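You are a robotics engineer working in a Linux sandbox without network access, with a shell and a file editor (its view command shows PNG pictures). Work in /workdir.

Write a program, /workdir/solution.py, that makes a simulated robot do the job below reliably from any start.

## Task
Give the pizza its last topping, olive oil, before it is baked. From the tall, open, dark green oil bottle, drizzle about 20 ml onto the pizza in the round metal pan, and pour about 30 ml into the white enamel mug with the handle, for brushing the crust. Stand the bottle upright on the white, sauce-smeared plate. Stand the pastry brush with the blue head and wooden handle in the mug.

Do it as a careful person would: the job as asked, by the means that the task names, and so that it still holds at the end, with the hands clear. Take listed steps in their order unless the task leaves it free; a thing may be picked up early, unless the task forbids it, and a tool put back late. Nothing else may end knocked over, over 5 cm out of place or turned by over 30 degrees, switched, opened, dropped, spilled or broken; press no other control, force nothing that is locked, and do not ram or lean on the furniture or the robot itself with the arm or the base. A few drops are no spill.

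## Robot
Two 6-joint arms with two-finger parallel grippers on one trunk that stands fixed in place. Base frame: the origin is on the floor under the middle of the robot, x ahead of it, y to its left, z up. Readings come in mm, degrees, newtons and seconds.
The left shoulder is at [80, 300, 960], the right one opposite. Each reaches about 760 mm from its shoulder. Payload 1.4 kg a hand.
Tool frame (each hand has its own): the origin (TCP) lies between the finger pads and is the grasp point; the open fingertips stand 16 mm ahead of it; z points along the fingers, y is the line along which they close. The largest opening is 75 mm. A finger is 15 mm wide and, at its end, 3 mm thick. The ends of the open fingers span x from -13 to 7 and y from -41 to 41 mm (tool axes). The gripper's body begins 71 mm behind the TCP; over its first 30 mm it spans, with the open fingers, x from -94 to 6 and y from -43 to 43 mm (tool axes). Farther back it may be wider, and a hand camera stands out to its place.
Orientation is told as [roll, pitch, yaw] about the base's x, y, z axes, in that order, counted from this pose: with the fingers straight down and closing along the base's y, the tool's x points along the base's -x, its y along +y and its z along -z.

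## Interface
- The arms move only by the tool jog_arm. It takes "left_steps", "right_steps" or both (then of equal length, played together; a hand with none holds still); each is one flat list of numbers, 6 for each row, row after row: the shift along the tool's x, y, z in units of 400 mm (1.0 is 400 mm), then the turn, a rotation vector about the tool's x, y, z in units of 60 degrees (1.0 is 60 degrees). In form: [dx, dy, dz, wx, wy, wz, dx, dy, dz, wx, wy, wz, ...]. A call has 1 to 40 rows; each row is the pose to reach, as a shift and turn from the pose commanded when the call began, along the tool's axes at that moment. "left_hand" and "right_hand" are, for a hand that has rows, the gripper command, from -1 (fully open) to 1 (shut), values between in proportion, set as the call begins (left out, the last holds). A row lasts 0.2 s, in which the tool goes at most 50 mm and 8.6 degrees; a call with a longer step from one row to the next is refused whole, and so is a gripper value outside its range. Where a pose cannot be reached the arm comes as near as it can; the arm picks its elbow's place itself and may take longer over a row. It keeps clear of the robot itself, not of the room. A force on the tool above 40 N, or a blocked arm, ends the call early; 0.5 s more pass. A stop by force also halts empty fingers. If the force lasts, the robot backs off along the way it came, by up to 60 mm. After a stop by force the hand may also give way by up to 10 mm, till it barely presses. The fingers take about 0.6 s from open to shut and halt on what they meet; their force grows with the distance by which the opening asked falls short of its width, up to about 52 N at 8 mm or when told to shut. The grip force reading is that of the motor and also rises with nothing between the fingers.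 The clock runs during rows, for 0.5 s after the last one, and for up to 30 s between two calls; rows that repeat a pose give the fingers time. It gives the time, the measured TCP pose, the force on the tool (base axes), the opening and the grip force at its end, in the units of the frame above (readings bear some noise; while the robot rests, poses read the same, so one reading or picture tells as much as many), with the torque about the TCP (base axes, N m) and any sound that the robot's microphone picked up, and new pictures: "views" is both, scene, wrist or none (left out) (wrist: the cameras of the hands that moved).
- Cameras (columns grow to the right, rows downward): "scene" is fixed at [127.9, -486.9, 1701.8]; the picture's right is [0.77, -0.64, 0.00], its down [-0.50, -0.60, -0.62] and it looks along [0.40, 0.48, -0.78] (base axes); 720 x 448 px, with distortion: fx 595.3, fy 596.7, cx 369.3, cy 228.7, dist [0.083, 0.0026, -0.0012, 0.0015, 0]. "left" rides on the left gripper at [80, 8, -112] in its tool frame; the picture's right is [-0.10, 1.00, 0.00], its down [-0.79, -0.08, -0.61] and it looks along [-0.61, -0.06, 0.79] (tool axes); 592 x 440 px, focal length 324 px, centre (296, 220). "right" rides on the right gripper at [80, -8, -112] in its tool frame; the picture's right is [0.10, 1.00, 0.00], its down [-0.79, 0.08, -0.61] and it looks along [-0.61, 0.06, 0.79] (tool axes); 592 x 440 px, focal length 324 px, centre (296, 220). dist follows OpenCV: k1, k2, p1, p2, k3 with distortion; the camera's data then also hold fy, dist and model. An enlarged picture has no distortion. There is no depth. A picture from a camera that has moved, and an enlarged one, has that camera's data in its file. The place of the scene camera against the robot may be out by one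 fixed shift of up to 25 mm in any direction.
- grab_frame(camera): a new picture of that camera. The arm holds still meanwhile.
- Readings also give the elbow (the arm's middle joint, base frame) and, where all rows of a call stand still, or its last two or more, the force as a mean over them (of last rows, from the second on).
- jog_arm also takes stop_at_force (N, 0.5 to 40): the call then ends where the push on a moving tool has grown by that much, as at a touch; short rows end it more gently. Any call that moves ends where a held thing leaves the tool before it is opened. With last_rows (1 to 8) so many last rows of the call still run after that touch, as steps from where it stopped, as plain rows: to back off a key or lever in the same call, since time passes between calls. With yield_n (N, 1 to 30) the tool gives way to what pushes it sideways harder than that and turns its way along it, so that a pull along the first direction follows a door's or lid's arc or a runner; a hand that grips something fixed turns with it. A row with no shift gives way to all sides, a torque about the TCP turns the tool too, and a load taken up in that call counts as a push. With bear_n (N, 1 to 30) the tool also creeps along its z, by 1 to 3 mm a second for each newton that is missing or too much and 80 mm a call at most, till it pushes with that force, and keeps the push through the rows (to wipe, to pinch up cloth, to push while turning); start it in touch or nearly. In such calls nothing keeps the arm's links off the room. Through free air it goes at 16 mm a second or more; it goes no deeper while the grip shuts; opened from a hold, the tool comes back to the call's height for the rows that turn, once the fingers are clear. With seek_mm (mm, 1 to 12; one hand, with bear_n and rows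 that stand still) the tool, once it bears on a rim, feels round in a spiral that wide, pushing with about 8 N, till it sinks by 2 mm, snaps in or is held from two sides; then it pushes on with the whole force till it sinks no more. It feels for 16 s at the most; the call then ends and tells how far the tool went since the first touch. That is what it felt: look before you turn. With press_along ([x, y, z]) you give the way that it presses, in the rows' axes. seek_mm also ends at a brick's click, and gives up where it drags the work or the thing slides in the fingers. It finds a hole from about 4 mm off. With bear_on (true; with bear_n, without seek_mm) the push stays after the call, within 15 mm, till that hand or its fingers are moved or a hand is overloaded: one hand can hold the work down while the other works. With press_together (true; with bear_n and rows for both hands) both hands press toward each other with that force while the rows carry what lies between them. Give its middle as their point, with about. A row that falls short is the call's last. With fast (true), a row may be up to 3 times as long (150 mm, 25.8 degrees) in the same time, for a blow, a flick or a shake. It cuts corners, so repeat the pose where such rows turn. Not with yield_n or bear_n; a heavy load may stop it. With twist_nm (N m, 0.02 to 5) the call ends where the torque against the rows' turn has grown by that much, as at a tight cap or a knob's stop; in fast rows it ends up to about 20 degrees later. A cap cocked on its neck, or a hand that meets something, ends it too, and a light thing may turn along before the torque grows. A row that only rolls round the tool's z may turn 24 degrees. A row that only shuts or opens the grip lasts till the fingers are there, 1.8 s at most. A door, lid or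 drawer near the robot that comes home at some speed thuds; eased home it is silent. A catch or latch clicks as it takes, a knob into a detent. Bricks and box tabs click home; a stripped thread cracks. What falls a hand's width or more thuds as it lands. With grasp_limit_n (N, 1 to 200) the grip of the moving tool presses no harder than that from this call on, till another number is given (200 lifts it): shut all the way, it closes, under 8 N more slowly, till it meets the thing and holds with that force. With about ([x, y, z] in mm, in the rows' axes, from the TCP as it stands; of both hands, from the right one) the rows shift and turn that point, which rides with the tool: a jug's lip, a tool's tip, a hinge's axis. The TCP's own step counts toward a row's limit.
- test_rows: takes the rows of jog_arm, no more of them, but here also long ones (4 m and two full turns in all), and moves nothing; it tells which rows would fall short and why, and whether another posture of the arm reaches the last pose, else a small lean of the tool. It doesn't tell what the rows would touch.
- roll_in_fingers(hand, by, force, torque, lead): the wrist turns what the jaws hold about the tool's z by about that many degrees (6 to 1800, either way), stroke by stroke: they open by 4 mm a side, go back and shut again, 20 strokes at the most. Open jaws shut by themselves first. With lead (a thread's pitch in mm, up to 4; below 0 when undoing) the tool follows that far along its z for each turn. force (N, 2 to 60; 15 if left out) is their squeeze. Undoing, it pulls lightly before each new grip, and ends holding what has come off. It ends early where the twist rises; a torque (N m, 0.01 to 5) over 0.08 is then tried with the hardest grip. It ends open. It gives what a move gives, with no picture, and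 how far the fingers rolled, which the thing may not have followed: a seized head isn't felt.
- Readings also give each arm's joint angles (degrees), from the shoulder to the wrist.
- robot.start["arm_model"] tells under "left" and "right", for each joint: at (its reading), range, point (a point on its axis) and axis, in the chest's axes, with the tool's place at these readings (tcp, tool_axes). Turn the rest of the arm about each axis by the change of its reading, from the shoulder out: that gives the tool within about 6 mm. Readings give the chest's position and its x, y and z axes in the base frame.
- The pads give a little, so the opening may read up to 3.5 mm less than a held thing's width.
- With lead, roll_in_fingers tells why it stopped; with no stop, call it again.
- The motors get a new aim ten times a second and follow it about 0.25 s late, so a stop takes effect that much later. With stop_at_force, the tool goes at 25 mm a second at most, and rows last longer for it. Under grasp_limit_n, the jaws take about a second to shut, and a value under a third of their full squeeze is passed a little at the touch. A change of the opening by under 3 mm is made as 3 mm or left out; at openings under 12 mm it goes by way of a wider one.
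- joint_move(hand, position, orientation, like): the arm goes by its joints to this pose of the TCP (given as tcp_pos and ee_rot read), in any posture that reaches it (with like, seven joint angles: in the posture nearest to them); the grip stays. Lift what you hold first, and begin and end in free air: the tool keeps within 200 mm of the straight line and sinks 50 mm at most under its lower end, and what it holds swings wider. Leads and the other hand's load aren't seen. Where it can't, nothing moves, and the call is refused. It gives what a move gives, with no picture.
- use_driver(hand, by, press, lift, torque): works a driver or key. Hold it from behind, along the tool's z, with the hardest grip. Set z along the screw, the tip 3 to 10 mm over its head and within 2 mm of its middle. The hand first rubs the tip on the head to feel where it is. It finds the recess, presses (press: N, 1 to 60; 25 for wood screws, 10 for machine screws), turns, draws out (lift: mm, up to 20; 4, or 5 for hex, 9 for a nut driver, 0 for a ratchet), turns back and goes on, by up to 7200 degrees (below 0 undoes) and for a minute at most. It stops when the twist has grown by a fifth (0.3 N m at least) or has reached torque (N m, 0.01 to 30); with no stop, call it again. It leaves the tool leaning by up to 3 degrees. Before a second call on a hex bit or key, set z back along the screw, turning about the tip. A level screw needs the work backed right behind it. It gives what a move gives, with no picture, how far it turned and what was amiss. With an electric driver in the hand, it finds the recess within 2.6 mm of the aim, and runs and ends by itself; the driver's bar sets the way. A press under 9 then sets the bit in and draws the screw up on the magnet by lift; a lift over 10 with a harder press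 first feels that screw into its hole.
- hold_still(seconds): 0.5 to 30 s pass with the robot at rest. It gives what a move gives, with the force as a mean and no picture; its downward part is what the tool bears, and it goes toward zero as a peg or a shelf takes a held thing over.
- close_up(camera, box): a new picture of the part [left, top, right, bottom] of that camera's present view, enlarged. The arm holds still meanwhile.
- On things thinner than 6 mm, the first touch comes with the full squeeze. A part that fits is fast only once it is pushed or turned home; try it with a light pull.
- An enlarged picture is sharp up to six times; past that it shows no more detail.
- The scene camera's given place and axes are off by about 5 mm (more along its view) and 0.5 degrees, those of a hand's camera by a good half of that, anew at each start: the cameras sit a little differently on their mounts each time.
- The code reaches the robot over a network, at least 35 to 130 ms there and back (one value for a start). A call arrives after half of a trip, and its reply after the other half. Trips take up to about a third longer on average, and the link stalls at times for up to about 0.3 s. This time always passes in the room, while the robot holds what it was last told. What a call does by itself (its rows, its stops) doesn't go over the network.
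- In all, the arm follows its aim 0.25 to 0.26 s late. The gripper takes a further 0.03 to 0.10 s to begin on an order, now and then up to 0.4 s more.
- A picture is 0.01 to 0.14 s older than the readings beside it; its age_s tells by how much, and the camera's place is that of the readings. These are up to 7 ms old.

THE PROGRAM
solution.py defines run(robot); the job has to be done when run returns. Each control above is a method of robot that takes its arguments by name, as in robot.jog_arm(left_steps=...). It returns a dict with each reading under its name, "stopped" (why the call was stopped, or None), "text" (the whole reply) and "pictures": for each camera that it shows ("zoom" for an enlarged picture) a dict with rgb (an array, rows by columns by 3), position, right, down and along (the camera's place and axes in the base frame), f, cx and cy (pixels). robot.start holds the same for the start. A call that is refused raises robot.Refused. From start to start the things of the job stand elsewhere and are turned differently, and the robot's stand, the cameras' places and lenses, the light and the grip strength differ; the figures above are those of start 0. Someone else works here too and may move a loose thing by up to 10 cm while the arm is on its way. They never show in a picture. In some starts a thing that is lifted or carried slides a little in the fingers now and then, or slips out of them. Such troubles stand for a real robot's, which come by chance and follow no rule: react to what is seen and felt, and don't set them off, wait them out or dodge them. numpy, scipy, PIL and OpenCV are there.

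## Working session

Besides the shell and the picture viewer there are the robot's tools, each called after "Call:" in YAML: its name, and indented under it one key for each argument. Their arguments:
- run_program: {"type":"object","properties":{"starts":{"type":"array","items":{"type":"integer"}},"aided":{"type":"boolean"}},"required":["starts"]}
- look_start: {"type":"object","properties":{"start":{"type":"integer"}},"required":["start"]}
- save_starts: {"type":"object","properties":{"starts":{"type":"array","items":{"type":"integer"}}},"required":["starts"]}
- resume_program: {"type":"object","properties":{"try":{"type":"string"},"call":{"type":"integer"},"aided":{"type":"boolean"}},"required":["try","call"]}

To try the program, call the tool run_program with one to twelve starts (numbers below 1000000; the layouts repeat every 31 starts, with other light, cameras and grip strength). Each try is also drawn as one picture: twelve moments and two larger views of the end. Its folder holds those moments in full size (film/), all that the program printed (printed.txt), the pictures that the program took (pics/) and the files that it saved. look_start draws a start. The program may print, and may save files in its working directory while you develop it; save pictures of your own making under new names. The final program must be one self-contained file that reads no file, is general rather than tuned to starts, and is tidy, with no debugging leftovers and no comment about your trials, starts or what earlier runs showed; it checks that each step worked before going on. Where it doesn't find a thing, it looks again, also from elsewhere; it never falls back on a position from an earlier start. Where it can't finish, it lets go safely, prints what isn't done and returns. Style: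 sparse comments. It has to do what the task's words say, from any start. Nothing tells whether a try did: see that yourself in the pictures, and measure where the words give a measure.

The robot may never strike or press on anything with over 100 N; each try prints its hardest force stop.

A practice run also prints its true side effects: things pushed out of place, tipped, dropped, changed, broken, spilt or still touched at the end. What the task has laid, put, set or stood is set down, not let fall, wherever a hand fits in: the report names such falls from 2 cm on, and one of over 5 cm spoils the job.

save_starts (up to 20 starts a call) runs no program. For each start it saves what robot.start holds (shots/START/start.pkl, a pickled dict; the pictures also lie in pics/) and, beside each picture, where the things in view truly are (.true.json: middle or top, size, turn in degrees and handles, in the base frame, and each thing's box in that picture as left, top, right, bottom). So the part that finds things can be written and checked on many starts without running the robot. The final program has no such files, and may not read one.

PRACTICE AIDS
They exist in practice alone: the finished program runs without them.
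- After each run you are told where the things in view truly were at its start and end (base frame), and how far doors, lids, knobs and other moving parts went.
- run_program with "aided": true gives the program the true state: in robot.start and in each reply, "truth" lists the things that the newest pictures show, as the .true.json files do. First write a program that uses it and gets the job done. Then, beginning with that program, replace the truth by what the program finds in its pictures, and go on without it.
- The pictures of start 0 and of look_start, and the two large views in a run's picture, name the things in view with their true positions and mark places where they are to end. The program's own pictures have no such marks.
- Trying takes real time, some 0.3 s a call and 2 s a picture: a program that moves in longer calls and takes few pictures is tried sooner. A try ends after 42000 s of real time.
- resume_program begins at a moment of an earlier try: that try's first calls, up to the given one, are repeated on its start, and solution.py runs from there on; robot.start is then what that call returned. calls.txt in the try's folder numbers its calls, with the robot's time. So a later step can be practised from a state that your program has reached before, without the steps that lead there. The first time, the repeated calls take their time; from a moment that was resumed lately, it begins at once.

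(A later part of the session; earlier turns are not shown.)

```bash
cd /workdir; cat src/find.py; cat src/oil.py
```

```text
# Rims: radius, height over the table, and the brightness across them from inside to outside.
RIMS = {"pan": (180.6, 44.0, (-0.5, 1.0, -0.5)), "plate": (99.3, 19.0, (1.0, 0.0, -1.0)),
        "mug": (43.0, 78.0, (0.5, -1.0, 0.5))}


def edge_field(log, free, blur):
    """Edge directions as doubled angles, with a strength that saturates."""
    soft = cv2.GaussianBlur(log, (0, 0), max(0.8, blur / 2.0))
    gx, gy = cv2.Sobel(soft, -1, 1, 0) / 8.0, cv2.Sobel(soft, -1, 0, 1) / 8.0
    xx, yy, xy = (gx * gx).mean(2), (gy * gy).mean(2), (gx * gy).mean(2)
    size = np.sqrt(xx + yy) + 1e-6
    weight = cv2.erode(free, np.ones((5, 5))) / (size * (size + 0.03 / max(1.0, blur / 1.6)))
    return cv2.GaussianBlur(np.dstack([(xx - yy) * weight, 2.0 * xy * weight]), (0, 0), blur)


def grid(middle, half, step):
    across = np.arange(-round(half / step), round(half / step) + 1) * step
    return np.dstack(np.meshgrid(middle[0] + across, middle[1] + across))


def spread(view, image, xy, z):
    """The picture laid onto a level grid, and where it was seen."""
    uv = view.project(np.dstack([xy, np.full(xy.shape[:2], z)])).astype(np.float32)
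    return cv2.remap(image, uv, None, cv2.INTER_LINEAR), cv2.remap(view.free, uv, None, cv2.INTER_LINEAR)


def peaks(score, count, apart):
    score, found = score.copy(), []
    for _ in range(count):
        i, j = np.unravel_index(score.argmax(), score.shape)
        found.append((i, j))
        score[max(0, i - apart):i + apart + 1, max(0, j - apart):j + apart + 1] = -9.0
    return found


def ring(centre, radius, count=90):
    turn = np.arange(count) * 2.0 * math.pi / count
    return centre + radius * np.c_[np.cos(turn), np.sin(turn), np.zeros(count)]


def rim_points(name, view, foot, reach):
    """Where a rim shows within reach (mm) of its expected place: ring indices, pixels, normals, count in view."""
    radius, height, profile = RIMS[name]
    uv = view.project(ring(foot + height * UP, radius))
    along = unit(np.roll(uv, -1, 0) - np.roll(uv, 1, 0))
    normal = np.c_[-along[:, 1], along[:, 0]]
    pixel = view.f / np.linalg.norm(foot + height * UP - view.T[:3, 3])
    side, far = int(4 * max(2.0, 2.6 * pixel)), int(4 * max(2.0, reach * pixel))
    offsets = np.arange(-far - side, far + side + 1) / 4.0
    grey = cv2.GaussianBlur(view.log.mean(2), (0, 0), max(0.6, side / 16.0))
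    across = sample(grey, uv[:, None] + normal[:, None] * offsets[:, None])
    answer = sum(w * across[:, k * side:k * side + 2 * far + 1] for k, w in enumerate(profile))
    best, seen = answer.argmax(1), sample(view.free, uv) > 0.99
    good = seen & (answer.max(1) > 0.07) & (best > 0) & (best < 2 * far)
    return np.flatnonzero(good), (uv + normal * offsets[best + side, None])[good], normal[good], seen.sum()


def rim_misses(name, view, foot, points):
    """Pixel misses, and their derivative by the camera's turn and shift and by the foot point."""
    radius, height, _ = RIMS[name]
    rim, normal = ring(foot + height * UP, radius)[points[0]], points[2]
    uv, away = view.project(rim), rim - view.T[:3, 3]
    pull = np.c_[normal * view.f, -(normal * (uv - view.centre)).sum(1)] @ view.T[:3, :3].T / (away @ view.T[:3, 2:3])
    return ((uv - points[1]) * normal).sum(1), np.c_[np.cross(pull, away), -pull, pull]


def fit_rim(name, views, foot, loose):
    """The fitted foot point and the share of the visible rim that agrees with it."""
    level, share = foot[2], 0.0
    for reach in (8.0, 6.0, 4.0):
        marks = [(view, rim_points(name, view, foot, reach)) for view in views]
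        if sum(len(points[0]) for _, points in marks) < 20:
            return foot, 0.0
        for _ in range(4):
            rows = [np.c_[rim_misses(name, view, foot, points)] * np.linalg.norm(foot - view.T[:3, 3]) / view.f
                    for view, points in marks]
            miss, J = np.vstack(rows)[:, 0], np.vstack(rows)[:, 7:]
            weighted = J.T / (1.0 + (4.0 * miss / reach) ** 2)
            foot = foot - np.linalg.solve(weighted @ J + np.diag([0.01, 0.01, loose**-2]),
                                          weighted @ miss + UP * (foot[2] - level) / loose**2)
        share = (abs(miss) < 1.5).sum() / (sum(points[3] for _, points in marks) + 10.0)
    return foot, share


def rim_candidates(name, views, middle, half, count):
    radius, height, _ = RIMS[name]
    xy = grid(middle, half + radius, 3.0)
    field, seen = 0.0, 0.0
    for view in views:
        log, free = spread(view, view.log, xy, middle[2] + height)
        field, seen = field + edge_field(log, free, 1.2), seen + free
    x, y = grid((0.0, 0.0), radius + 6.0, 3.0).transpose(2, 0, 1)
    r = np.hypot(x, y) + 1e-6
    band = np.exp(-((r - radius) / 3.0) ** 2)
    band /= band.sum()
    blend = lambda image, kernel: cv2.filter2D(np.ascontiguousarray(image), -1, kernel, borderType=cv2.BORDER_CONSTANT)
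    score = blend(field[..., 0], band * (x * x - y * y) / r**2) + blend(field[..., 1], band * 2 * x * y / r**2)
    score /= blend(seen, band) + 0.25 * math.sqrt(len(views))
    score[abs(xy - middle[:2]).max(2) > half] = -9.0
    return [(np.array([*xy[i, j], middle[2]]), score[i, j]) for i, j in peaks(score, count, 6)]


# The bottle's sections: height, outer half-width, squareness. Its labels are on the -y and +y faces.
SECTIONS = np.array([[0, 29, 4.8], [4, 31, 4.8], [192, 31, 4.8], [202, 28.5, 3.6], [215, 20.5, 2.4], [228, 13.6, 2],
                     [288, 13.6, 2]])
TALL, WALL, BOTTOM = 288.0, 3.0, 8.0
LABELS = ((-1.0, 25.5, (89.0, 165.0), (20.0, 165.0)), (1.0, 22.0, (37.0, 144.5), (37.0, 144.5)))


def section(z, inset=0.0, count=72):
    half, power = (np.interp(z, SECTIONS[:, 0], column) for column in SECTIONS.T[1:])
    way = ring(np.zeros(3), 1.0, count)
    return way * (half - inset) / (abs(way) ** power).sum(1, keepdims=True) ** (1.0 / power) + z * UP


def face_at(x):
    return 31.0 * (1.0 - abs(x / 31.0) ** 4.8) ** (1 / 4.8)


def shell(heights, inset):
    """Points, normals and upward tangents of the glass, section by section."""
    points = np.array([section(z, inset) for z in heights])
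    up = unit(np.array([section(z + 1.0, inset) - section(z - 1.0, inset) for z in heights]))
    return points, unit(np.cross(np.roll(points, -1, 1) - np.roll(points, 1, 1), up)), up


SHELLS = shell(np.arange(10.0, 284.0, 7.0), 0.0), shell(np.arange(14.0, 190.0, 10.0), WALL)


def bottle_edges(eye):
    """Points and directions of the edges that show from the eye, all in the bottle's frame."""
    parts = []
    for points, normals, up in SHELLS:
        facing, rows = abs((normals * unit(eye - points)).sum(2)), np.arange(len(points))
        left = np.cross(eye, points)[..., 2] > 0.0
        for side in (left, ~left):
            pick = np.where(side, facing, 9.0).argmin(1)
            parts.append(np.c_[points[rows, pick], up[rows, pick]][facing[rows, pick] < 0.15])
    for z, count in ((1.5, 36), (TALL, 12)):
        loop = section(z, count=count)
        loop = np.c_[loop, unit(np.roll(loop, -1, 0) - np.roll(loop, 1, 0))]
        parts.append(loop[(loop[:, :2] @ eye[:2] > 0.0) | (z == TALL)])
    for side, half, levels, (low, high) in LABELS:
        if side * eye[1] - 31.0 > 0.2 * abs(eye[0]):
            parts.append([[x, side * face_at(x), z, 1, 0, 0] for z in levels for x in np.linspace(4.0 - half, half - 4.0, 12)])
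            parts.append([[x, side * face_at(x), z, 0, 0, 1] for x in (-half, half) for z in np.linspace(low + 4, high - 4, 14)])
    return np.hsplit(np.vstack(parts), 2)


def edge_votes(view, points, ways, blur):
    """How well the picture's edges follow the given ones (blur in pixels), and which of them are in view."""
    if blur not in view.fields:
        view.fields[blur] = np.dstack([edge_field(view.log, view.free, blur), view.free])
    uv = view.project(points)
    x, y = np.moveaxis(unit(view.project(points + ways) - uv), -1, 0)
    field = sample(view.fields[blur], uv)
    return field[..., 0] * (y * y - x * x) - field[..., 1] * 2.0 * x * y, field[..., 2]


def bottle_score(views, B, blur, shifts=np.zeros((1, 3))):
    """Mean edge agreement of the bottle at pose B, for each shift; blur in mm."""
    votes, seen = 0.0, 40.0
    for view in views:
        points, ways = bottle_edges(apply(inv(B), view.T[:3, 3]))
        pixels = blur * view.f / np.linalg.norm(apply(B, 140.0 * UP) - view.T[:3, 3])
        pixels = 1.5 ** max(0, round(math.log(pixels, 1.5)))
        vote, free = edge_votes(view, apply(B, points) + shifts[:, None], ways @ B[:3, :3].T, pixels)
        votes, seen = votes + vote.sum(1), seen + free.sum(1)
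    return votes / seen


def climb(score, steps, rounds=4):
    """The offsets from zero, found by a shrinking pattern search, at which the score is highest."""
    x, best = np.zeros(len(steps)), score(np.zeros(len(steps)))
    for size in 0.5 ** np.arange(rounds):
        for _ in range(8):
            before = x
            for step in np.diag(steps) * size:
                for trial in (x + step, x - step):
                    value = score(trial)
                    if value > best:
                        x, best = trial, value
                        break
            if x is before:
                break
            value = score(2.0 * x - before)
            if value > best:
                x, best = 2.0 * x - before, value
    return x, best


def standing(x):
    return pose(rz(x[3]), x[:3])


def fit_bottle(views, B, reach=0.0, turns=(0.0,)):
    """The pose and score of a standing bottle near B."""
    views = [view for view in views if sample(view.free, view.project(apply(B, np.outer([20, 80, 140, 200], UP)))).any()]
    if not views:
        return B, 0.0
    shifts = np.c_[grid((0.0, 0.0), reach, 3.0).reshape(-1, 2), np.zeros((2 * round(reach / 3.0) + 1) ** 2)]
    scores = np.array([bottle_score(views, B @ standing([0, 0, 0, turn]), 2.5, shifts) for turn in turns])
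    fits = []
    for k in np.argsort(-scores.max(1))[:3]:
        C = shifted(shifts[scores[k].argmax()]) @ B @ standing([0, 0, 0, turns[k]])
        for blur in (2.5, 1.0):
            held = lambda x: 0.002 * (C[2, 3] + x[2] - B[2, 3]) ** 2
            x, score = climb(lambda x: bottle_score(views, C @ standing(x), blur)[0] - held(x), [blur, blur, 1.0, 2 * blur], 3)
            C = C @ standing(x)
        fits.append((C, score))
    return max(fits, key=lambda fit: fit[1])


def tint(view, table, weights, low, high):
    """A 0..1 map of one colour contrast, counted from the table's own colour."""
    contrast = cv2.GaussianBlur(view.log, (0, 0), 0.7) @ np.float32(weights)
    patch, free = spread(view, contrast, grid((560.0, 60.0), 500.0, 10.0), table)
    bright = spread(view, view.log.min(2), grid((560.0, 60.0), 500.0, 10.0), table)[0][free > 0.99]
    neutral = np.median(patch[free > 0.99][bright >= np.median(bright)]) if len(bright) > 30 else 0.0
    return np.clip((contrast - np.clip(neutral, -0.15, 0.15) - low) / (high - low), 0.0, 1.0).astype(np.float32)


def find_bottle(views, middle, half):
    xy, green, seen = grid(middle, half, 5.0), 0.0, 3.0
    for view in views:
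        image = tint(view, middle[2], (-0.6, 1.0, -0.4), 0.06, 0.16)
        for z in (25.0, 60.0, 100.0, 140.0, 180.0, 210.0):
            value, free = spread(view, image, xy, middle[2] + z)
            green, seen = green + value * free, seen + free
    score = cv2.GaussianBlur(green / seen, (0, 0), 3.0)
    places = [(i, j) for i, j in peaks(score, 3, 8) if score[i, j] > 0.7 * score.max()]
    fits = [fit_bottle(views, shifted([*xy[i, j], middle[2]]), 27.0, np.arange(0.0, 360.0, 12.0)) for i, j in places]
    return max(fits, key=lambda fit: fit[1]) if fits else (shifted(middle), 0.0)


def brush_masks(u, v):
    """Weights for wood and for blue at places along and across the brush; its head is at +u."""
    box = lambda low, high, half: (np.clip(np.minimum(u - low, high - u) / 3.0 + 0.5, 0, 1)
                                   * np.clip((half - abs(v)) / 3.0 + 0.5, 0, 1))
    masks = []
    for low, high, half in ((-102.0, 44.0, 9.0), (44.0, 103.0, 18.0)):
        inner, outer = box(low, high, half), box(low - 10.0, high + 10.0, half + 12.0)
        masks.append(inner / inner.sum() - (outer - inner) / (outer - inner).sum())
    return masks


def brush_tints(view, table):
    wood = tint(view, table, (1, 0, -1), 0.15, 0.35) * (1.0 - tint(view, table, (1, -1, 0), 0.45, 0.6))
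    return np.dstack([wood, tint(view, table, (0, -1, 1), 0.18, 0.33)]) - 0.5


def find_brush(views, middle, half, near=None):
    """The pose of a lying brush and its score. If it is known to lie near a pose, a part of it will do."""
    z, maps = middle[2] + 6.0, [brush_tints(view, middle[2]) for view in views]

    def mosaic(xy):
        total, seen = 0.0, 0.02
        for view, image in zip(views, maps):
            value, free = spread(view, image, xy, z)
            weight = free * (400.0 / np.linalg.norm(np.dstack([xy, np.full(free.shape, z)]) - view.T[:3, 3], axis=2)) ** 2
            total, seen = total + value * weight[..., None], seen + weight
        return (total / seen[..., None]).astype(np.float32), seen > 0.1

    xy, best = grid(middle, half + 110.0, 4.0), (-1.0, middle[:2], 0.0)
    image, kernel = mosaic(xy)[0], grid((0.0, 0.0), 120.0, 4.0)
    for yaw in np.arange(0.0, 360.0, 6.0) if near is None else heading_of(near[:, 0]) + np.arange(-12.0, 13.0, 6.0):
        masks = brush_masks(*(kernel @ rz(yaw)[:2, :2]).transpose(2, 0, 1))
        wood, blue = (cv2.filter2D(image[..., k].copy(), -1, masks[k], borderType=cv2.BORDER_CONSTANT) for k in (0, 1))
        score = np.maximum(wood, 0.0) * (0.4 + np.maximum(blue, 0.0)) * (abs(xy - middle[:2]).max(2) <= half)
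        if score.max() > best[0]:
            best = (score.max(), xy.reshape(-1, 2)[score.argmax()], yaw)
    B, xy = standing([*best[1], z, best[2]]), grid(best[1], 135.0, 1.5)
    image, seen = mosaic(xy)
    moved = lambda x: B @ standing([x[0], x[1], 0.0, x[2]])

    def agreement(x):
        masks = np.dstack(brush_masks(*((xy - moved(x)[:2, 3]) @ moved(x)[:2, :2]).transpose(2, 0, 1)))
        return (image * masks).sum() / max(0.5 * abs(masks)[seen].sum(), 1.7 if near is None else 0.6)

    start = max(np.outer(np.arange(-48.0, 49.0, 6.0), [1, 0, 0]), key=lambda x: agreement(x) - 0.003 * abs(x[0]))
    x, score = climb(lambda x: agreement(start + x) - 0.002 * abs(x[0]), [3.0, 2.0, 2.0])
    return moved(start + x), score


def brush_score(view, table, K, lowest):
    """How well wood and blue show, above the lowest height, where a raised brush at the pose K would have them."""
    if "brush" not in view.fields:
        view.fields["brush"] = brush_tints(view, table) * view.free[..., None]
    u, v = np.meshgrid(np.arange(-112.0, 114.0, 3.0), np.arange(-30.0, 31.0, 2.0))
    side = unit(np.cross(K[:3, 0], K[:3, 3] - view.T[:3, 3]))
    points = K[:3, 3] + u[..., None] * K[:3, 0] + v[..., None] * side * (0.5 + 0.5 * abs(side @ K[:3, 1]))
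    return (sample(view.fields["brush"], view.project(points)) * np.dstack(brush_masks(u, v)))[points[..., 2] > lowest].sum()


def fit_held_brush(view, table, K, grip):
    """The pose, near K, of a brush that may have turned and slid between the fingers; None if it is not seen."""
    moved = lambda x: K @ grip @ pose(ry(x[0]), np.zeros(3)) @ inv(grip) @ shifted(x[1:])
    score = lambda x: brush_score(view, table, moved(x), table) - abs(x) @ [0.008, 0.006, 0.008, 0.008]
    starts = np.array(list(itertools.product(range(-40, 41, 4), range(-32, 33, 8), (-4, 0, 4), [0])), float)
    start = max(starts, key=score)
    step, value = climb(lambda x: score(start + x), [2.0, 4.0, 3.0, 3.0], 3)
    return moved(start + step) if value > 0.2 else None


def clutter_map(views, middle, half):
    """A function that gives 0 for places on the bare table and up to 1 elsewhere."""
    xy, layers = grid(middle, half, 5.0), []
    for view in views:
        log, free = spread(view, cv2.GaussianBlur(view.log, (0, 0), 1.0), xy, middle[2])
        near = np.linalg.norm(xy - view.T[:2, 3], axis=2) < 2.5 * (view.T[2, 3] - middle[2])
        seen = near & (cv2.erode(free, np.ones((3, 3))) > 0.99)
        if seen.sum() > 500:
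            odd = log - np.median(log[seen & (log.min(2) >= np.median(log.min(2)[seen]))], axis=0)
            edges = np.linalg.norm(cv2.morphologyEx(log, cv2.MORPH_GRADIENT, np.ones((3, 3))), axis=2)
            layers.append(np.where(seen, np.minimum(1.0, edges + np.ptp(odd, axis=2) + 0.15 * abs(odd.mean(2))), np.nan))
    bare = 1.0 - np.ma.median(np.ma.masked_invalid(layers), axis=0).filled(1.0).astype(np.float32)
    return lambda points: 1.0 - sample(bare, (points[..., :2] - xy[0, 0]) / 5.0)


CELLS = np.array([[x, y, z] for z in np.arange(BOTTOM + 1.0, TALL, 2.0)
                  for half, power in [[np.interp(z, SECTIONS[:, 0], column) for column in SECTIONS.T[1:]]]
                  for x in np.arange(-29.0, 30.0, 2.0) for y in np.arange(-29.0, 30.0, 2.0)
                  if abs(x) ** power + abs(y) ** power < (half - WALL) ** power])
MOUTH = 10.0
BLURS = (2.0, 0.9, 0.4)


def volume_under(up, height):
    """Millilitres in the bottle below a level plane; up is the vertical in the bottle's frame."""
    return 0.008 * np.clip((height - CELLS @ up) / 2.0 + 0.5, 0.0, 1.0).sum()


def onset_tilt(volume, spin):
    """The tilt at which this much oil reaches the lip."""
    tilts = np.arange(100.0, 45.0, -1.0)
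    ups = [(ry(tilt) @ rz(spin))[2] for tilt in tilts]
    return float(np.interp(volume, [volume_under(up, TALL * up[2] - MOUTH * math.hypot(*up[:2])) for up in ups], tilts))


class Print:
    """The label as it was first seen. By it the bottle is found again to a fraction of a millimetre."""

    def __init__(self, view, B):
        eye, self.parts = apply(inv(B), view.T[:3, 3]), {}
        for blur, step in zip(BLURS, (2.5, 1.3, 0.8)):
            points = np.array([[x, side * face_at(x), z] for side, half, _, (low, high) in LABELS if side * eye[1] > 0.0
                               for x in np.arange(1.0 - half, half, step) for z in np.arange(low, high + 2.0, step)])
            tone, free = self.detail(view, B, points, blur).T
            self.parts[blur] = points[free > 0.99], tone[free > 0.99]

    @staticmethod
    def detail(view, B, points, blur, shifts=0.0):
        if ("print", blur) not in view.fields:
            grey, pixels = view.log.mean(2), blur * view.f / np.linalg.norm(apply(B, 130.0 * UP) - view.T[:3, 3])
            tone = cv2.GaussianBlur(grey, (0, 0), pixels) - cv2.GaussianBlur(grey, (0, 0), 2.5 * pixels)
            view.fields["print", blur] = np.dstack([np.tanh(6.0 * tone), cv2.erode(view.free, np.ones((9, 9)))])
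        return sample(view.fields["print", blur], view.project(apply(B, points) + shifts))

    def score(self, views, B, blur, shifts=np.zeros((1, 3))):
        points, first = self.parts[blur]
        tone, free = np.moveaxis(self.detail(views[-1], B, points, blur, shifts[:, None]), -1, 0)
        return (tone * free) @ first / np.sqrt(((tone**2 * free).sum(1) + 1.0) * (free @ first**2 + 0.1 * first @ first))


def fit_held(score, views, B, labels, drop, loose):
    """The pose and score of a held bottle near B, whose y is the fingers' closing line: it slides and turns about that.

    It is sought up to drop mm lower; if loose, also a little along y and spun about its own axis."""
    moved = lambda x: B @ shifted(GRIP_HEIGHT * UP + x[:3]) @ pose(turned(x[3:]), np.zeros(3)) @ shifted(-GRIP_HEIGHT * UP)
    slides = np.array(list(itertools.product(range(-12, 13, 3), (0, -3, 3) if loose else [0], range(-drop, 10, 3))), float)
    starts, leeway = [], [3.0, 0.7, 6.0] if loose else [0.7, 0.7, 1.5]
    for turn, spin in itertools.product(np.arange(-12.0, 13.0, 3.0), (0.0, -7.0, 7.0) if loose else [0.0]):
        values = score(views, moved(np.array([0, 0, 0, 0, turn, spin])) @ labels, BLURS[0], slides @ B[:3, :3].T)
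        values -= 0.001 * (np.linalg.norm(slides, axis=1) + 2.0 * abs(turn) + abs(spin))
        starts.append((values.max(), np.r_[slides[values.argmax()], 0.0, turn, spin]))
    ray = unit(apply(inv(B), views[-1].T[:3, 3]) - GRIP_HEIGHT * UP)
    fits, ways = [], np.vstack([np.diag([1.0, 1.0, 1.0, 0.3, 0.5, 1.0]), np.r_[2.0 * ray, 0.0, 0.0, 0.0]])
    for _, x in sorted(starts, key=lambda start: -start[0])[:3]:
        for blur in BLURS:
            def agreement(step):
                y = x + step @ ways
                return score(views, moved(y) @ labels, blur)[0] - 0.004 * ((y[[1, 3, 5]] / leeway) ** 2).sum()
            step, value = climb(agreement, [blur] * len(ways), 4)
            x = x + step @ ways
        fits.append((moved(x), value))
    return max(fits, key=lambda fit: fit[1])


def oil_level(view, B, levels):
    """The level at which a bright line on the near wall parts brown oil from its bluer surface; None if that is in doubt."""
    eye, up = apply(inv(B), view.T[:3, 3]), B[2, :3]
    rings = np.array([section(z, WALL, 180) for z in levels])
    rings[..., 2] -= rings[..., :2] @ up[:2] / up[2]
    normals = unit(np.cross(np.roll(rings, -1, 1) - np.roll(rings, 1, 1), UP))
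    open_ = (normals * unit((eye - rings) * [1, 1, 0])).sum(2) > 0.3
    glass = rings + unit(eye - rings) * 1.4 * WALL
    for side, half, _, (_, top) in LABELS:
        open_ &= (side * glass[..., 1] < 0.0) | (abs(glass[..., 0]) > half + 1.5) | (glass[..., 2] > top + 4.0)
    open_ &= sample(view.free, view.project(apply(B, rings))) > 0.99
    tones = cv2.GaussianBlur(view.log, (0, 0), max(0.6, 0.2 * view.f / np.linalg.norm(eye - GRIP_HEIGHT * UP)))
    oil, below, on, above, top = (sample(tones, view.project(apply(B, rings + rise * UP))) for rise in (-1.8, -1.0, 0.0, 1.0, 2.6))
    mean = lambda values: (values * open_).sum(1) / (open_.sum(1) + 10.0)
    line = mean(np.clip((on - np.maximum(below, above)) @ [10.0, 2.0, 0.0], 0.0, 1.0))
    line -= np.median(line)
    score = line * (0.5 + mean(np.clip((top - oil) @ [-12.0, 6.0, 6.0], -0.4, 1.0)))
    apart = abs(levels - levels[score.argmax()])
    level = float(np.average(levels, weights=np.maximum(line, 0.0) ** 2 * (apart < 0.9) + 1e-12))
    return level if score.max() > max(0.07, 2.4 * score[apart > 1.1].max()) else None
```

```bash
cd /workdir; cat src/plan.py; cat src/dbg.py src/x8.py src/x9.py; cat src/kin.py
```

```text
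REST = np.array([-35.0, 0.0, 85.0, 75.0, 90.0, 0.0])
SURVEY = np.array([[-50, 5, 75, 80, 75, -75], [-30, -10, 90, 80, 70, -70], [-5, 25, 55, 80, 50, -60],
                   [15, 25, 55, 80, 50, -90], [40, -20, 95, 75, 100, -10], [50, -10, 90, 75, 115, 50],
                   [45, -15, 95, 80, 110, 65], [10, -15, 95, 80, 115, 65], REST], float)
SURVEY_AGAIN = np.vstack([(SURVEY[:-2] + SURVEY[1:-1]) / 2.0, REST])
STAND, STAND_HALF = np.array([30.0, 0.0, 600.0]), np.array([135.0, 445.0, 285.0])


def gaps(spheres, others):
    return np.linalg.norm(spheres[:, None, :3] - others[:, :3], axis=2) - spheres[:, 3:] - others[:, 3]


class Space:
    """What an arm keeps clear of: a floor, upright posts (x, y, radius, top) and the other arm at some joint angles."""

    def __init__(self, arm, floor, posts, other, angles, gap):
        """With a gap, the fingers are that far open and may reach down through the floor."""
        self.arm, self.floor, self.gap, self.posts = arm, floor, gap, np.reshape(posts, (-1, 4))
        self.others = np.vstack([NOTHING, *map(other.spheres, angles)])
        self.ghosts = np.vstack([NOTHING, *map(other.ghost, angles)])

    def body_room(self, s):
        p, r = s[:, :3], s[:, 3]
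        stand = np.linalg.norm(np.maximum(abs(p[:-3] - STAND) - STAND_HALF, 0.0), axis=1) - r[:-3]
        shoulder = np.linalg.norm(p[:-7] - shoulder_of(self.arm.hand), axis=1) - r[:-7] - 57.0
        mast = np.hypot(p[:, 0] + 25.0, p[:, 1]) - r - 70.0
        return min(stand.min(), shoulder.min(), mast.min(), gaps(s[:-10], s[-4:]).min() + 10.0)

    def room(self, q):
        s = self.arm.spheres(q, self.gap)
        p, r = s[:, :3], s[:, 3]
        body, apart = self.body_room(s), gaps(s, self.others).min(initial=999.0)
        room = min(body, apart - 10.0, (p[:, 2] - r)[6 if self.gap else 0:].min() - self.floor,
                   *(2.0 * abs(q - barred).max() - 20.0 for barred in self.arm.barred))
        if len(self.posts):
            aside = np.linalg.norm(p[:, None, :2] - self.posts[:, :2], axis=2) - self.posts[:, 2]
            room = min(room, (np.hypot(np.maximum(aside, 0.0), np.maximum(p[:, 2:] - self.posts[:, 3], 0.0)) - r[:, None]).min())
        if body < 45.0 or apart < 160.0:
            ghost = self.arm.ghost(q)
            room = min(room, self.body_room(ghost), gaps(ghost, self.ghosts).min(initial=999.0) - 3.0)
        return room

    def route(self, start, goal, margin=25.0, allowed=lambda q: True):
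        """Joint waypoints from start to goal, found by two growing trees, or None."""
        ends = [(q, self.room(q) - 3.0) for q in (start, goal)]

        def fine(q):
            need = min(margin, *(room + 0.5 * abs(q - end).max() for end, room in ends))
            return self.room(q) > need and allowed(q)

        clear = lambda a, b: all(fine(q) for q in between(a, b, 3.0))
        if clear(start, goal):
            return [goal]
        random, trees = np.random.default_rng(0), ([[start]], [[goal]])
        low, high = (LIMITS + self.arm.error[:6, None] + [3.0, -3.0]).T
        for n in range(1500):
            target = start + (goal - start) * random.uniform() + random.normal(0.0, 12.0 + 0.04 * n, 6)
            target, reached = np.clip(target, low, high), []
            for tree in trees:
                branch = min(tree, key=lambda nodes: abs(nodes[-1] - target).max())
                steps = between(branch[-1], target, 3.0)
                free = list(itertools.takewhile(fine, steps))
                if len(free) == len(steps):
                    reached.append(branch + [target])
                if len(free) > 2:
                    tree.append(branch + [free[-1]])
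            if len(reached) == 2:
                nodes, path = reached[0] + reached[1][-2::-1], []
                while len(nodes) > 1:
                    far = next((k for k in range(len(nodes) - 1, 1, -1) if clear(nodes[0], nodes[k])), 1)
                    nodes = nodes[far:]
                    path.append(nodes[0])
                return path
        return None


def rise(arm, height):
    """Go straight up, leaning the fingers forward only where the wrist needs it."""
    T, path = arm.tool(), []
    across, lean = rz(SIDE[arm.hand] * arm.aim[0])[:, 1], 0.0
    for z in np.arange(T[2, 3] + 15.0, height + 15.0, 15.0):
        for lean in np.arange(lean, 60.0, 2.0):
            q, room = arm.solve(pose(turned(-lean * across) @ T[:3, :3], [*T[:2, 3], z]))
            if room > 0.0:
                path.append(q)
                break
    if path:
        arm.follow(path)


import pickle, time as _time
np.set_printoptions(precision=1, suppress=True, linewidth=170)
REC = {'views': [], 'notes': []}
LOGF = open('log.txt', 'w')
def log(*a):
    print(*a, file=LOGF); LOGF.flush()
def note(tag, **k):
    REC['notes'].append((tag, len(REC['views']), k))
_look = Arm.look
def _traced(self, *a, **k):
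    import sys
    v = _look(self, *a, **k)
    v.n = len(REC['views']); f = sys._getframe(1); names = []
    while f and len(names) < 4:
        names.append(f.f_code.co_name); f = f.f_back
    REC['views'].append(dict(v=v, by=names, clock=self.clock, truth=REC.get('truth')))
    return v
Arm.look = _traced
class Spy:
    def __init__(s, robot): s.r = robot; s.start = robot.start; s.Refused = robot.Refused; s.n = 0; REC['truth0'] = REC['truth'] = robot.start.get('truth'); REC['calls'] = []
    def __getattr__(s, n):
        f = getattr(s.r, n)
        def g(**k):
            r = f(**k); s.n += 1
            if r.get('truth'): REC['truth'] = r['truth']
            REC['calls'].append((n, k, {a: b for a, b in r.items() if a != 'pictures'}))
            return r
        return g
def dump(arms):
    out = dict(REC); out.pop('arm', 0); out['views'] = []
    for e in REC['views']:
        v = e['v']
        out['views'].append(dict(hand=v.arm.hand, q=v.q, told=v.told, T=v.T, f=v.f, centre=v.centre, by=e['by'], clock=e['clock'], truth=e['truth'], sig=v.rgb[::97, ::89].copy()))
    out['error'] = {a.hand: a.error for a in arms}; out['mount'] = {a.hand: a.mount for a in arms}
    pickle.dump(out, open('rec.pkl', 'wb'))


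def traced(cls, name, show=lambda a, r: r):
    f = getattr(cls, name) if isinstance(cls, type) else globals()[name]
    def g(*a, **k):
        t = _time.process_time()
        try:
            r = f(*a, **k)
        except Failure as e:
            log(name, 'RAISED', e); raise
        log(name, show(a, r), 'n%d' % len(REC['views']), 'c%d' % len(REC['calls']), 'cpu%.1f' % (_time.process_time() - t)); return r
    if isinstance(cls, type): setattr(cls, name, g)
    else: globals()[name] = g
pz = lambda T: None if T is None else np.r_[T[:3, 3], heading_of(T[:, 0])]
J = lambda: REC['arm']
def true(name):
    return [(t['centre'], t['yaw'], t['tilt']) for t in REC.get('truth') or () if name in t['name']]
traced(None, 'fit_bottle', lambda a, r: (pz(r[0]), round(r[1], 2)))
traced(None, 'find_brush', lambda a, r: (pz(r[0]), round(r[1], 2)))
traced(None, 'fit_held', lambda a, r: (note('gauge', B=a[2], labels=a[3], C=r[0]) or '', apply(inv(a[2]) @ r[0], GRIP_HEIGHT * UP) - GRIP_HEIGHT * UP, rotvec((inv(a[2]) @ r[0])[:3, :3]), round(r[1], 2)))
traced(None, 'fit_held_brush', lambda a, r: (note('brush', K=a[2], grip=a[3], F=r) or '', r is not None and (apply(r, BRUSH_TIP) - apply(a[2], BRUSH_TIP), rotvec((inv(a[2]) @ r)[:3, :3]), '%.2f %.2f' % (brush_score(a[0], a[1], a[2], 0), brush_score(a[0], a[1], r, 0))), pz(a[2]), true('brush')))
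traced(None, 'brush_in_mug', lambda a, r: (r, '%.2f' % max(brush_score(a[0], a[1][2], mug_way(a[1], h, l)[-1], a[1][2] + 85) for h in range(0, 360, 5) for l in (30, 34, 38, 42))))
traced(None, 'oil_level')
traced(Bench, 'recognise', lambda a, r: (a[1], pz(r)))
traced(Bench, 'survey', lambda a, r: (a[0].table, {n: pz(T) for n, T in a[0].at.items()}))
traced(Bench, 'watch', lambda a, r: (a[1].hand, r, a[1].aim))
traced(Carrier, 'pick', lambda a, r: (a[1].hand, a[2], r, a[1].gap))
traced(Carrier, 'shift', lambda a, r: (a[1], r))
traced(Carrier, 'set_down', lambda a, r: (a[0].load, pz(a[0].at[a[0].load]), true(a[0].load)))
traced(Carrier, 'put_back'); traced(Carrier, 'recover')
traced(Arm, 'settle', lambda a, r: (a[0].hand, a[0].clock, a[0].tool()[:3, 3], a[0].miss()))
traced(Arm, 'glide', lambda a, r: (a[0].hand, a[0].clock, a[0].tool()[:3, 3], a[0].miss()))
traced(Arm, 'open', lambda a, r: (a[0].hand, a[0].clock, a[0].gap, a[0].miss()))
traced(Arm, 'weigh', lambda a, r: a[0].weight)
traced(Job, 'measure', lambda a, r: ('V %.1f' % a[0].volume, {n: np.array(s) for n, s in a[0].strokes.items()}, 'bias %.2f' % a[0].bias, inv(a[0].inside)[:3, 3], a[0].holder.clock))
_play = Arm.play
def _spied(self, rows, ease=2, rest=0):
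    if rest != 6:
        return _play(self, rows, ease, rest)
    import sys
    v = sys._getframe(1).f_locals; job = v['self']; tip = v['tip']
    row = dict(name=v['name'], extra=v['extra'], late=v['late'], tilt=v['tilt'], volume=v['volume'], spin=tip.spin, spot=tip.spot, heading=tip.heading, off=self.aim - self.joints(), miss=self.miss(), q=self.aim,
               inside=job.inside, seen=job.seen, grip=job.steps[-1], roll=v['roll'][5], lip=apply(self.tool() @ job.inside, TALL * UP), foot=job.at[v['name']][:3, 3], truth=true('bottle'), bias=job.bias, hand=self.hand)
    if EXPERIMENT:
        first, last, roll, late = v['first'], v['last'], v['roll'], v['late']; row['pre'] = []; at = -9.0
        for to, n in ((late - 3.4, 5), (late - 2.3, 2)):
            _play(self, first + np.outer(np.linspace(at, to, n + 1)[1:], roll), 2, 1); at = to
            w = self.look(); e = job.other(self).look(apply(self.tool() @ job.inside, 255 * UP), 2.5)
            row['pre'].append(dict(own=w.n, eye=e.n, to=to, tool=self.tool(), tilt=v['tilt_of'](self.tool())))
        time = np.arange(0.2, 2.9, 0.2); turns = np.interp(time, [0.0, 0.6, 1.6, 2.4], [at, late, late, -9.0])
        _play(self, first + np.outer(turns, roll) + np.outer(time / time[-1], last - first), 2, 6)
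    else:
        _play(self, rows, ease, rest)
    row['after'] = v['tilt_of'](self.pose_at(self.aim)) - v['tilt_of'](self.tool()); row['off_after'] = self.aim - self.joints()
    note('stroke', **row); log('STROKE', row['name'], 'extra %.2f late %.2f after %.2f skew %.0f' % (row['extra'], row['late'], row['after'], 90 - abs(tip.spin)), tip.spot - row['foot'], row['miss'], self.clock)
Arm.play = _spied
_init = Job.__init__
def _caught(self, robot):
    REC['arm'] = self; _init(self, robot)
Job.__init__ = _caught
_run = run
def run(robot):
    robot = Spy(robot)
    try:
        _run(robot)
    finally:
        dump(J().arms)

EXPERIMENT = False
import contextlib
import functools
import itertools
import math

import cv2
import numpy as np
from scipy.spatial.transform import Rotation

UP = np.array([0.0, 0.0, 1.0])
SIDE = {"left": -1.0, "right": 1.0}
LIMITS = np.array([[-146, 171], [-86, 116], [19, 173], [-87, 87], [6, 174], [-117, 117]], float)
UPPER, FORE, WRIST = 264.0, (245.0, 60.0), 74.0
HAND = np.array([44.0, 0.0, 166.3])
FLANGE = np.array([[0.0, 0.0, 1.0], [0.0, 1.0, 0.0], [-1.0, 0.0, 0.0]])
DOWN = np.diag([-1.0, 1.0, -1.0])


def rx(deg):
    c, s = math.cos(math.radians(deg)), math.sin(math.radians(deg))
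    return np.array([[1, 0, 0], [0, c, -s], [0, s, c]])


def ry(deg):
    c, s = math.cos(math.radians(deg)), math.sin(math.radians(deg))
    return np.array([[c, 0, s], [0, 1, 0], [-s, 0, c]])


def rz(deg):
    c, s = math.cos(math.radians(deg)), math.sin(math.radians(deg))
    return np.array([[c, -s, 0], [s, c, 0], [0, 0, 1]])


def pose(R, p):
    T = np.eye(4)
    T[:3, :3], T[:3, 3] = R, p
    return T


def inv(T):
    return pose(T[:3, :3].T, -T[:3, :3].T @ T[:3, 3])


def apply(T, pts):
    return np.asarray(pts, float) @ T[:3, :3].T + T[:3, 3]


def shifted(by):
    return pose(np.eye(3), by)


def rotvec(R):
    return Rotation.from_matrix(R).as_rotvec(degrees=True)


def turned(vec):
    return cv2.Rodrigues(np.radians(np.asarray(vec, float)))[0]


def angle(A, B):
    return math.degrees(math.acos(min(1.0, max(-1.0, ((A[:3, :3] * B[:3, :3]).sum() - 1.0) / 2.0))))


def unit(v):
    return v / (np.linalg.norm(v, axis=-1, keepdims=True) + 1e-12)


def between(a, b, step):
    count = int(abs(b - a).max() / step) + 1
    return a + np.outer(np.arange(1, count + 1) / count, b - a)


def heading_of(v):
    return math.degrees(math.atan2(v[1], v[0]))


def shoulder_of(hand):
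    return np.array([60.0, -300.0 * SIDE[hand], 960.0])


def chain(hand, q):
    """The tool's pose and the points shoulder, elbow, wrist, wrist's middle."""
    s = SIDE[hand]
    R = rz(s * q[0])
    shoulder = shoulder_of(hand) + 20.0 * R[:, 0]
    elbow = shoulder + UPPER * (R @ ry(q[1]))[:, 2]
    wrist = elbow + R @ ry(q[1] + q[2] - 90) @ [FORE[0], 0.0, FORE[1]]
    R = R @ ry(q[1] + q[2] - 90 + q[3])
    middle = wrist + WRIST * R[:, 0]
    R = R @ rz(s * (90 - q[4])) @ rx(s * q[5]) @ FLANGE
    return pose(R, middle + R @ HAND), np.array([shoulder, elbow, wrist, middle])


def fk(hand, q):
    return chain(hand, q)[0]


def ik(hand, T):
    """Joint angles for a tool pose, and the mm by which the arm could stretch farther."""
    s = SIDE[hand]
    R = T[:3, :3]
    w = T[:3, 3] - R @ HAND - shoulder_of(hand)
    yaw = heading_of(w)
    z = rz(-yaw) @ R[:, 2]
    pitch = math.atan2(-z[2], z[0])
    if pitch < -math.pi / 2:
        pitch += 2 * math.pi
    swing = math.degrees(math.asin(min(1.0, max(-1.0, z[1]))))
    r = math.hypot(w[0], w[1]) - 20.0 - WRIST * math.cos(pitch)
    h = w[2] + WRIST * math.sin(pitch)
    fore = math.hypot(*FORE)
    d = min(max(math.hypot(r, h), 30.0), UPPER + fore - 0.01)
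    lean = math.degrees(math.atan2(r, h) - math.acos((UPPER**2 + d * d - fore**2) / (2 * UPPER * d)))
    inner = math.degrees(math.acos((UPPER**2 + fore**2 - d * d) / (2 * UPPER * fore)))
    bend = 180.0 - inner + math.degrees(math.atan2(FORE[1], FORE[0]))
    pitch = math.degrees(pitch)
    M = (rz(yaw) @ ry(pitch) @ rz(swing)).T @ R @ FLANGE.T
    roll = math.degrees(math.atan2(M[2, 1], M[1, 1]))
    q = np.array([s * yaw, lean, bend, pitch - (lean + bend - 90), 90 - s * swing, s * roll])
    return q, UPPER + fore - math.hypot(r, h)


def spare(q):
    return min((q - LIMITS[:, 0]).min(), (LIMITS[:, 1] - q).min())


def balls(hand, q, gap=75.0):
    """Spheres (x, y, z, r) that cover the arm; the first six are the fingers."""
    T, (shoulder, elbow, wrist, middle) = chain(hand, q)
    g, side = gap / 2, -8.0 * SIDE[hand]
    tool = np.array([[-3, g + 2, 8, 9], [-3, -g - 2, 8, 9], [-12, g + 8, -22, 17], [-12, -g - 8, -22, 17],
                     [-20, g + 14, -56, 26], [-20, -g - 14, -56, 26], [-72, g + 14, -76, 22], [-72, -g - 14, -76, 22],
                     [-70, 20, -94, 26], [-70, -20, -94, 26], [-18, 20, -94, 26], [-18, -20, -94, 26],
                     [-44, 0, -130, 40], [-44, 0, -170, 42], [30, side, -120, 14], [55, side, -117, 14],
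                     [86, side, -120, 24]], float)
    up = np.cross(middle - wrist, rz(SIDE[hand] * q[0])[:, 1]) / WRIST
    links = [[*(middle + 50 * up), 42], [*(wrist + 40 * up + 0.5 * (middle - wrist)), 40], [*wrist, 48]]
    links += [[*(elbow + k * (wrist - elbow)), 52] for k in (0.75, 0.5, 0.25, 0.0)]
    links += [[*(shoulder + k * (elbow - shoulder)), 45] for k in (0.25, 0.5, 0.75)]
    return np.vstack([np.c_[apply(T, tool[:, :3]), tool[:, 3]], links])


def levers(hand, q, point):
    """How far the point (base frame) rises for a turn of each joint, in m per radian."""
    s = SIDE[hand]
    T, (shoulder, elbow, wrist, middle) = chain(hand, q)
    across = rz(s * q[0])[:, 1]
    up = np.cross(middle - wrist, across) / WRIST
    axes = np.array([s * UP, across, across, across, -s * up, s * T[:3, 2]])
    on = np.array([shoulder, shoulder, elbow, wrist, middle, middle])
    return np.cross(axes, point - on)[:, 2] / 1000.0
```

```bash
cd /workdir; cat lg.sh; cat t63.py; ls runs | tail -5; ls runs/017* ; cat ed.py; cat mk.sh; cat off.py
```

```text
#!/bin/bash
# lg.sh run pattern
for d in /workdir/runs/$1_start*; do echo == ${d##*/}; grep -E "$2" $d/log.txt | sed "s/np.float64//g;s/array//g;s/np\.//g;s/[()',]//g;s/  */ /g" | cut -c1-${3:-150}; done
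from off import *
rec=pickle.load(open(sys.argv[1]+'/rec.pkl','rb')); h=sys.argv[2]
for i in range(int(sys.argv[3])-1,int(sys.argv[4])):
    n,k,r=rec['calls'][i]
    if h+'_tcp_pos' in r and (h+'_steps' in k or k.get('hand')==h):
        t=[(t['centre'],t['tilt']) for t in r.get('truth') or () if sys.argv[5] in t['name']]
        print(i+1,n,len(k.get(h+'_steps',[]))//6,r['clock'],r[h+'_tcp_pos'],r[h+'_finger_gap'],r[h+'_gripper_force'],r[h+'_ft_force'],(r['stopped'] or '')[:60],[l for l in r['text'].split('\n') if 'sound' in l or 'hear' in l or 'thud' in l],t)
017_start41
017_start42
017_start47
017_start55
017_start60
runs/017_start33:
calls.txt
film
film.png
log.txt
pics
printed.txt
rec.pkl
solution.py

runs/017_start34:
calls.txt
film
film.png
log.txt
pics
printed.txt
rec.pkl
solution.py

runs/017_start35:
calls.txt
film
film.png
log.txt
pics
printed.txt
solution.py

runs/017_start37:
log.txt
pics
printed.txt
solution.py

runs/017_start38:
calls.txt
film
film.png
log.txt
pics
printed.txt
rec.pkl
solution.py

runs/017_start39:
calls.txt
film
film.png
log.txt
pics
printed.txt
rec.pkl
solution.py

runs/017_start40:
calls.txt
film
film.png
log.txt
pics
printed.txt
rec.pkl
solution.py

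runs/017_start41:
calls.txt
film
film.png
log.txt
pics
printed.txt
solution.py

runs/017_start42:
calls.txt
film
film.png
log.txt
pics
printed.txt
solution.py

runs/017_start47:
calls.txt
film
film.png
log.txt
pics
printed.txt
solution.py

runs/017_start55:
calls.txt
film
film.png
log.txt
pics
printed.txt
rec.pkl
solution.py

runs/017_start60:
calls.txt
film
film.png
log.txt
pics
printed.txt
rec.pkl
solution.py
def sub(f,*pairs):
    f='/workdir/src/'+f+'.py'; s=open(f).read()
    for a,b in pairs:
        assert s.count(a)==1,(f,a,s.count(a))
        s=s.replace(a,b)
    open(f,'w').write(s)
def cut(f,a,b,new):
    f='/workdir/src/'+f+'.py'; s=open(f).read(); i=s.index(a); j=s.index(b,i) if b else len(s)
    open(f,'w').write(s[:i]+new+s[j:])
#!/bin/bash
cd /workdir/src; cat "$@" > ../solution.py; python -c "import ast;ast.parse(open('/workdir/solution.py').read())"; wc -l ../solution.py
"""Offline access to recorded tries."""
import sys,glob,pickle,json,os,types,time
import numpy as np,cv2
from mont import mont
np.set_printoptions(precision=1,suppress=True,linewidth=170)
def build(*names):
    m=types.ModuleType('sol'); src=''.join(open(f'/workdir/src/{n}.py').read() for n in names if os.path.exists(f'/workdir/src/{n}.py'))
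    open('/tmp/sol_off.py','w').write(src); exec(compile(src,'/tmp/sol_off.py','exec'),m.__dict__); return m
S=build('kin','arm','calib','plan','find','moves','oil','bench','carry','job')
def truth(i):
    th={}
    for c in ('left','right','scene'):
        for t in json.load(open(f'/workdir/shots/{i%31}/pics/000_{c}.true.json'))['things']: th[t['name']]=t
    return th
class FakeRobot:
    def __init__(s,i=0): s.start=pickle.load(open(f'/workdir/shots/{i}/start.pkl','rb'))
    class Refused(Exception): pass
def arms_of(rec=None,i=0):
    r=FakeRobot(i); A=[S.Arm(r,h) for h in S.SIDE]
    if rec:
        for a in A: a.error=rec['error'][a.hand].copy(); a.mount=rec['mount'][a.hand]
    return A
def load(d,sel=None):
    if not os.path.isdir(d): d=sorted(glob.glob(f'/workdir/runs/*_start{d}'))[-1]
    rec=pickle.load(open(d+'/rec.pkl','rb')); A=arms_of(rec)
    fs=[f for f in sorted(glob.glob(d+'/pics/*.png')) if not os.path.basename(f).startswith('000_') and 'scene' not in os.path.basename(f)]
    assert len(fs)>=len(rec['views']),(len(fs),len(rec['views']))
    V=[]
    for k,(e,f) in enumerate(zip(rec['views'],fs)):
        if sel and not sel(k,e): V.append(None); continue
        rgb=np.ascontiguousarray(cv2.imread(f)[:,:,::-1]); assert (rgb[::97,::89]==e['sig']).all(),f
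        a=A[e['hand']=='right']; T=e['told']; a.read=e['q']
        v=S.View(a,dict(rgb=rgb,f=e['f'],cx=e['centre'][0]+.5,cy=e['centre'][1]+.5,right=T[:3,0],down=T[:3,1],along=T[:3,2],position=T[:3,3]))
        v.T=e['T']; v.file=f; v.by=e['by']; v.n=k; v.clock=e['clock']; v.truth=e['truth']; V.append(v)
    rec['dir']=d; rec['start']=int(d.split('start')[-1])
    return rec,A,V
def bgr(v): return np.ascontiguousarray(v.rgb[:,:,::-1])
def dots(im,uv,col=(0,0,255),s=1,r=1):
    for u in np.reshape(uv,(-1,2)):
        if np.isfinite(u).all() and abs(u).max()<5e3: cv2.circle(im,(int(round(((u[0]+.5)*s-.5)*8)),int(round(((u[1]+.5)*s-.5)*8))),int(r*8),col,-1,cv2.LINE_AA,3)
    return im
def label(im,t): cv2.putText(im,str(t),(5,18),0,0.55,(0,255,255),1); return im
def show(ims,cols=3,scale=1,name='a'): cv2.imwrite(f'/workdir/v/{name}.png',mont(ims,cols,scale))
def mugc(t):
    a=np.radians(t['yaw']); return np.array(t['centre'][:2])-16*np.array([np.cos(a),np.sin(a)])
def plot(x,ys,title='',lo=-.3,hi=1,size=(480,170),cols=((0,0,0),(255,0,0),(0,160,0),(0,0,255),(200,0,200))):
    im=np.full((size[1],size[0],3),255,np.uint8); X=lambda x_:(np.asarray(x_)-x[0])/(x[-1]-x[0])*size[0]; Y=lambda y:(hi-np.asarray(y))/(hi-lo)*size[1]
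    cv2.line(im,(0,int(Y(0))),(size[0],int(Y(0))),(200,200,200))
    for y,c in list(zip(ys,cols))[::-1]: cv2.polylines(im,[(np.c_[X(x),Y(y)]*8).astype(np.int32)],False,c,1,cv2.LINE_AA,3)
    cv2.rectangle(im,(0,0),(size[0]-1,size[1]-1),(90,90,90)); cv2.putText(im,title,(5,14),0,.45,(0,0,160),1); return im
```

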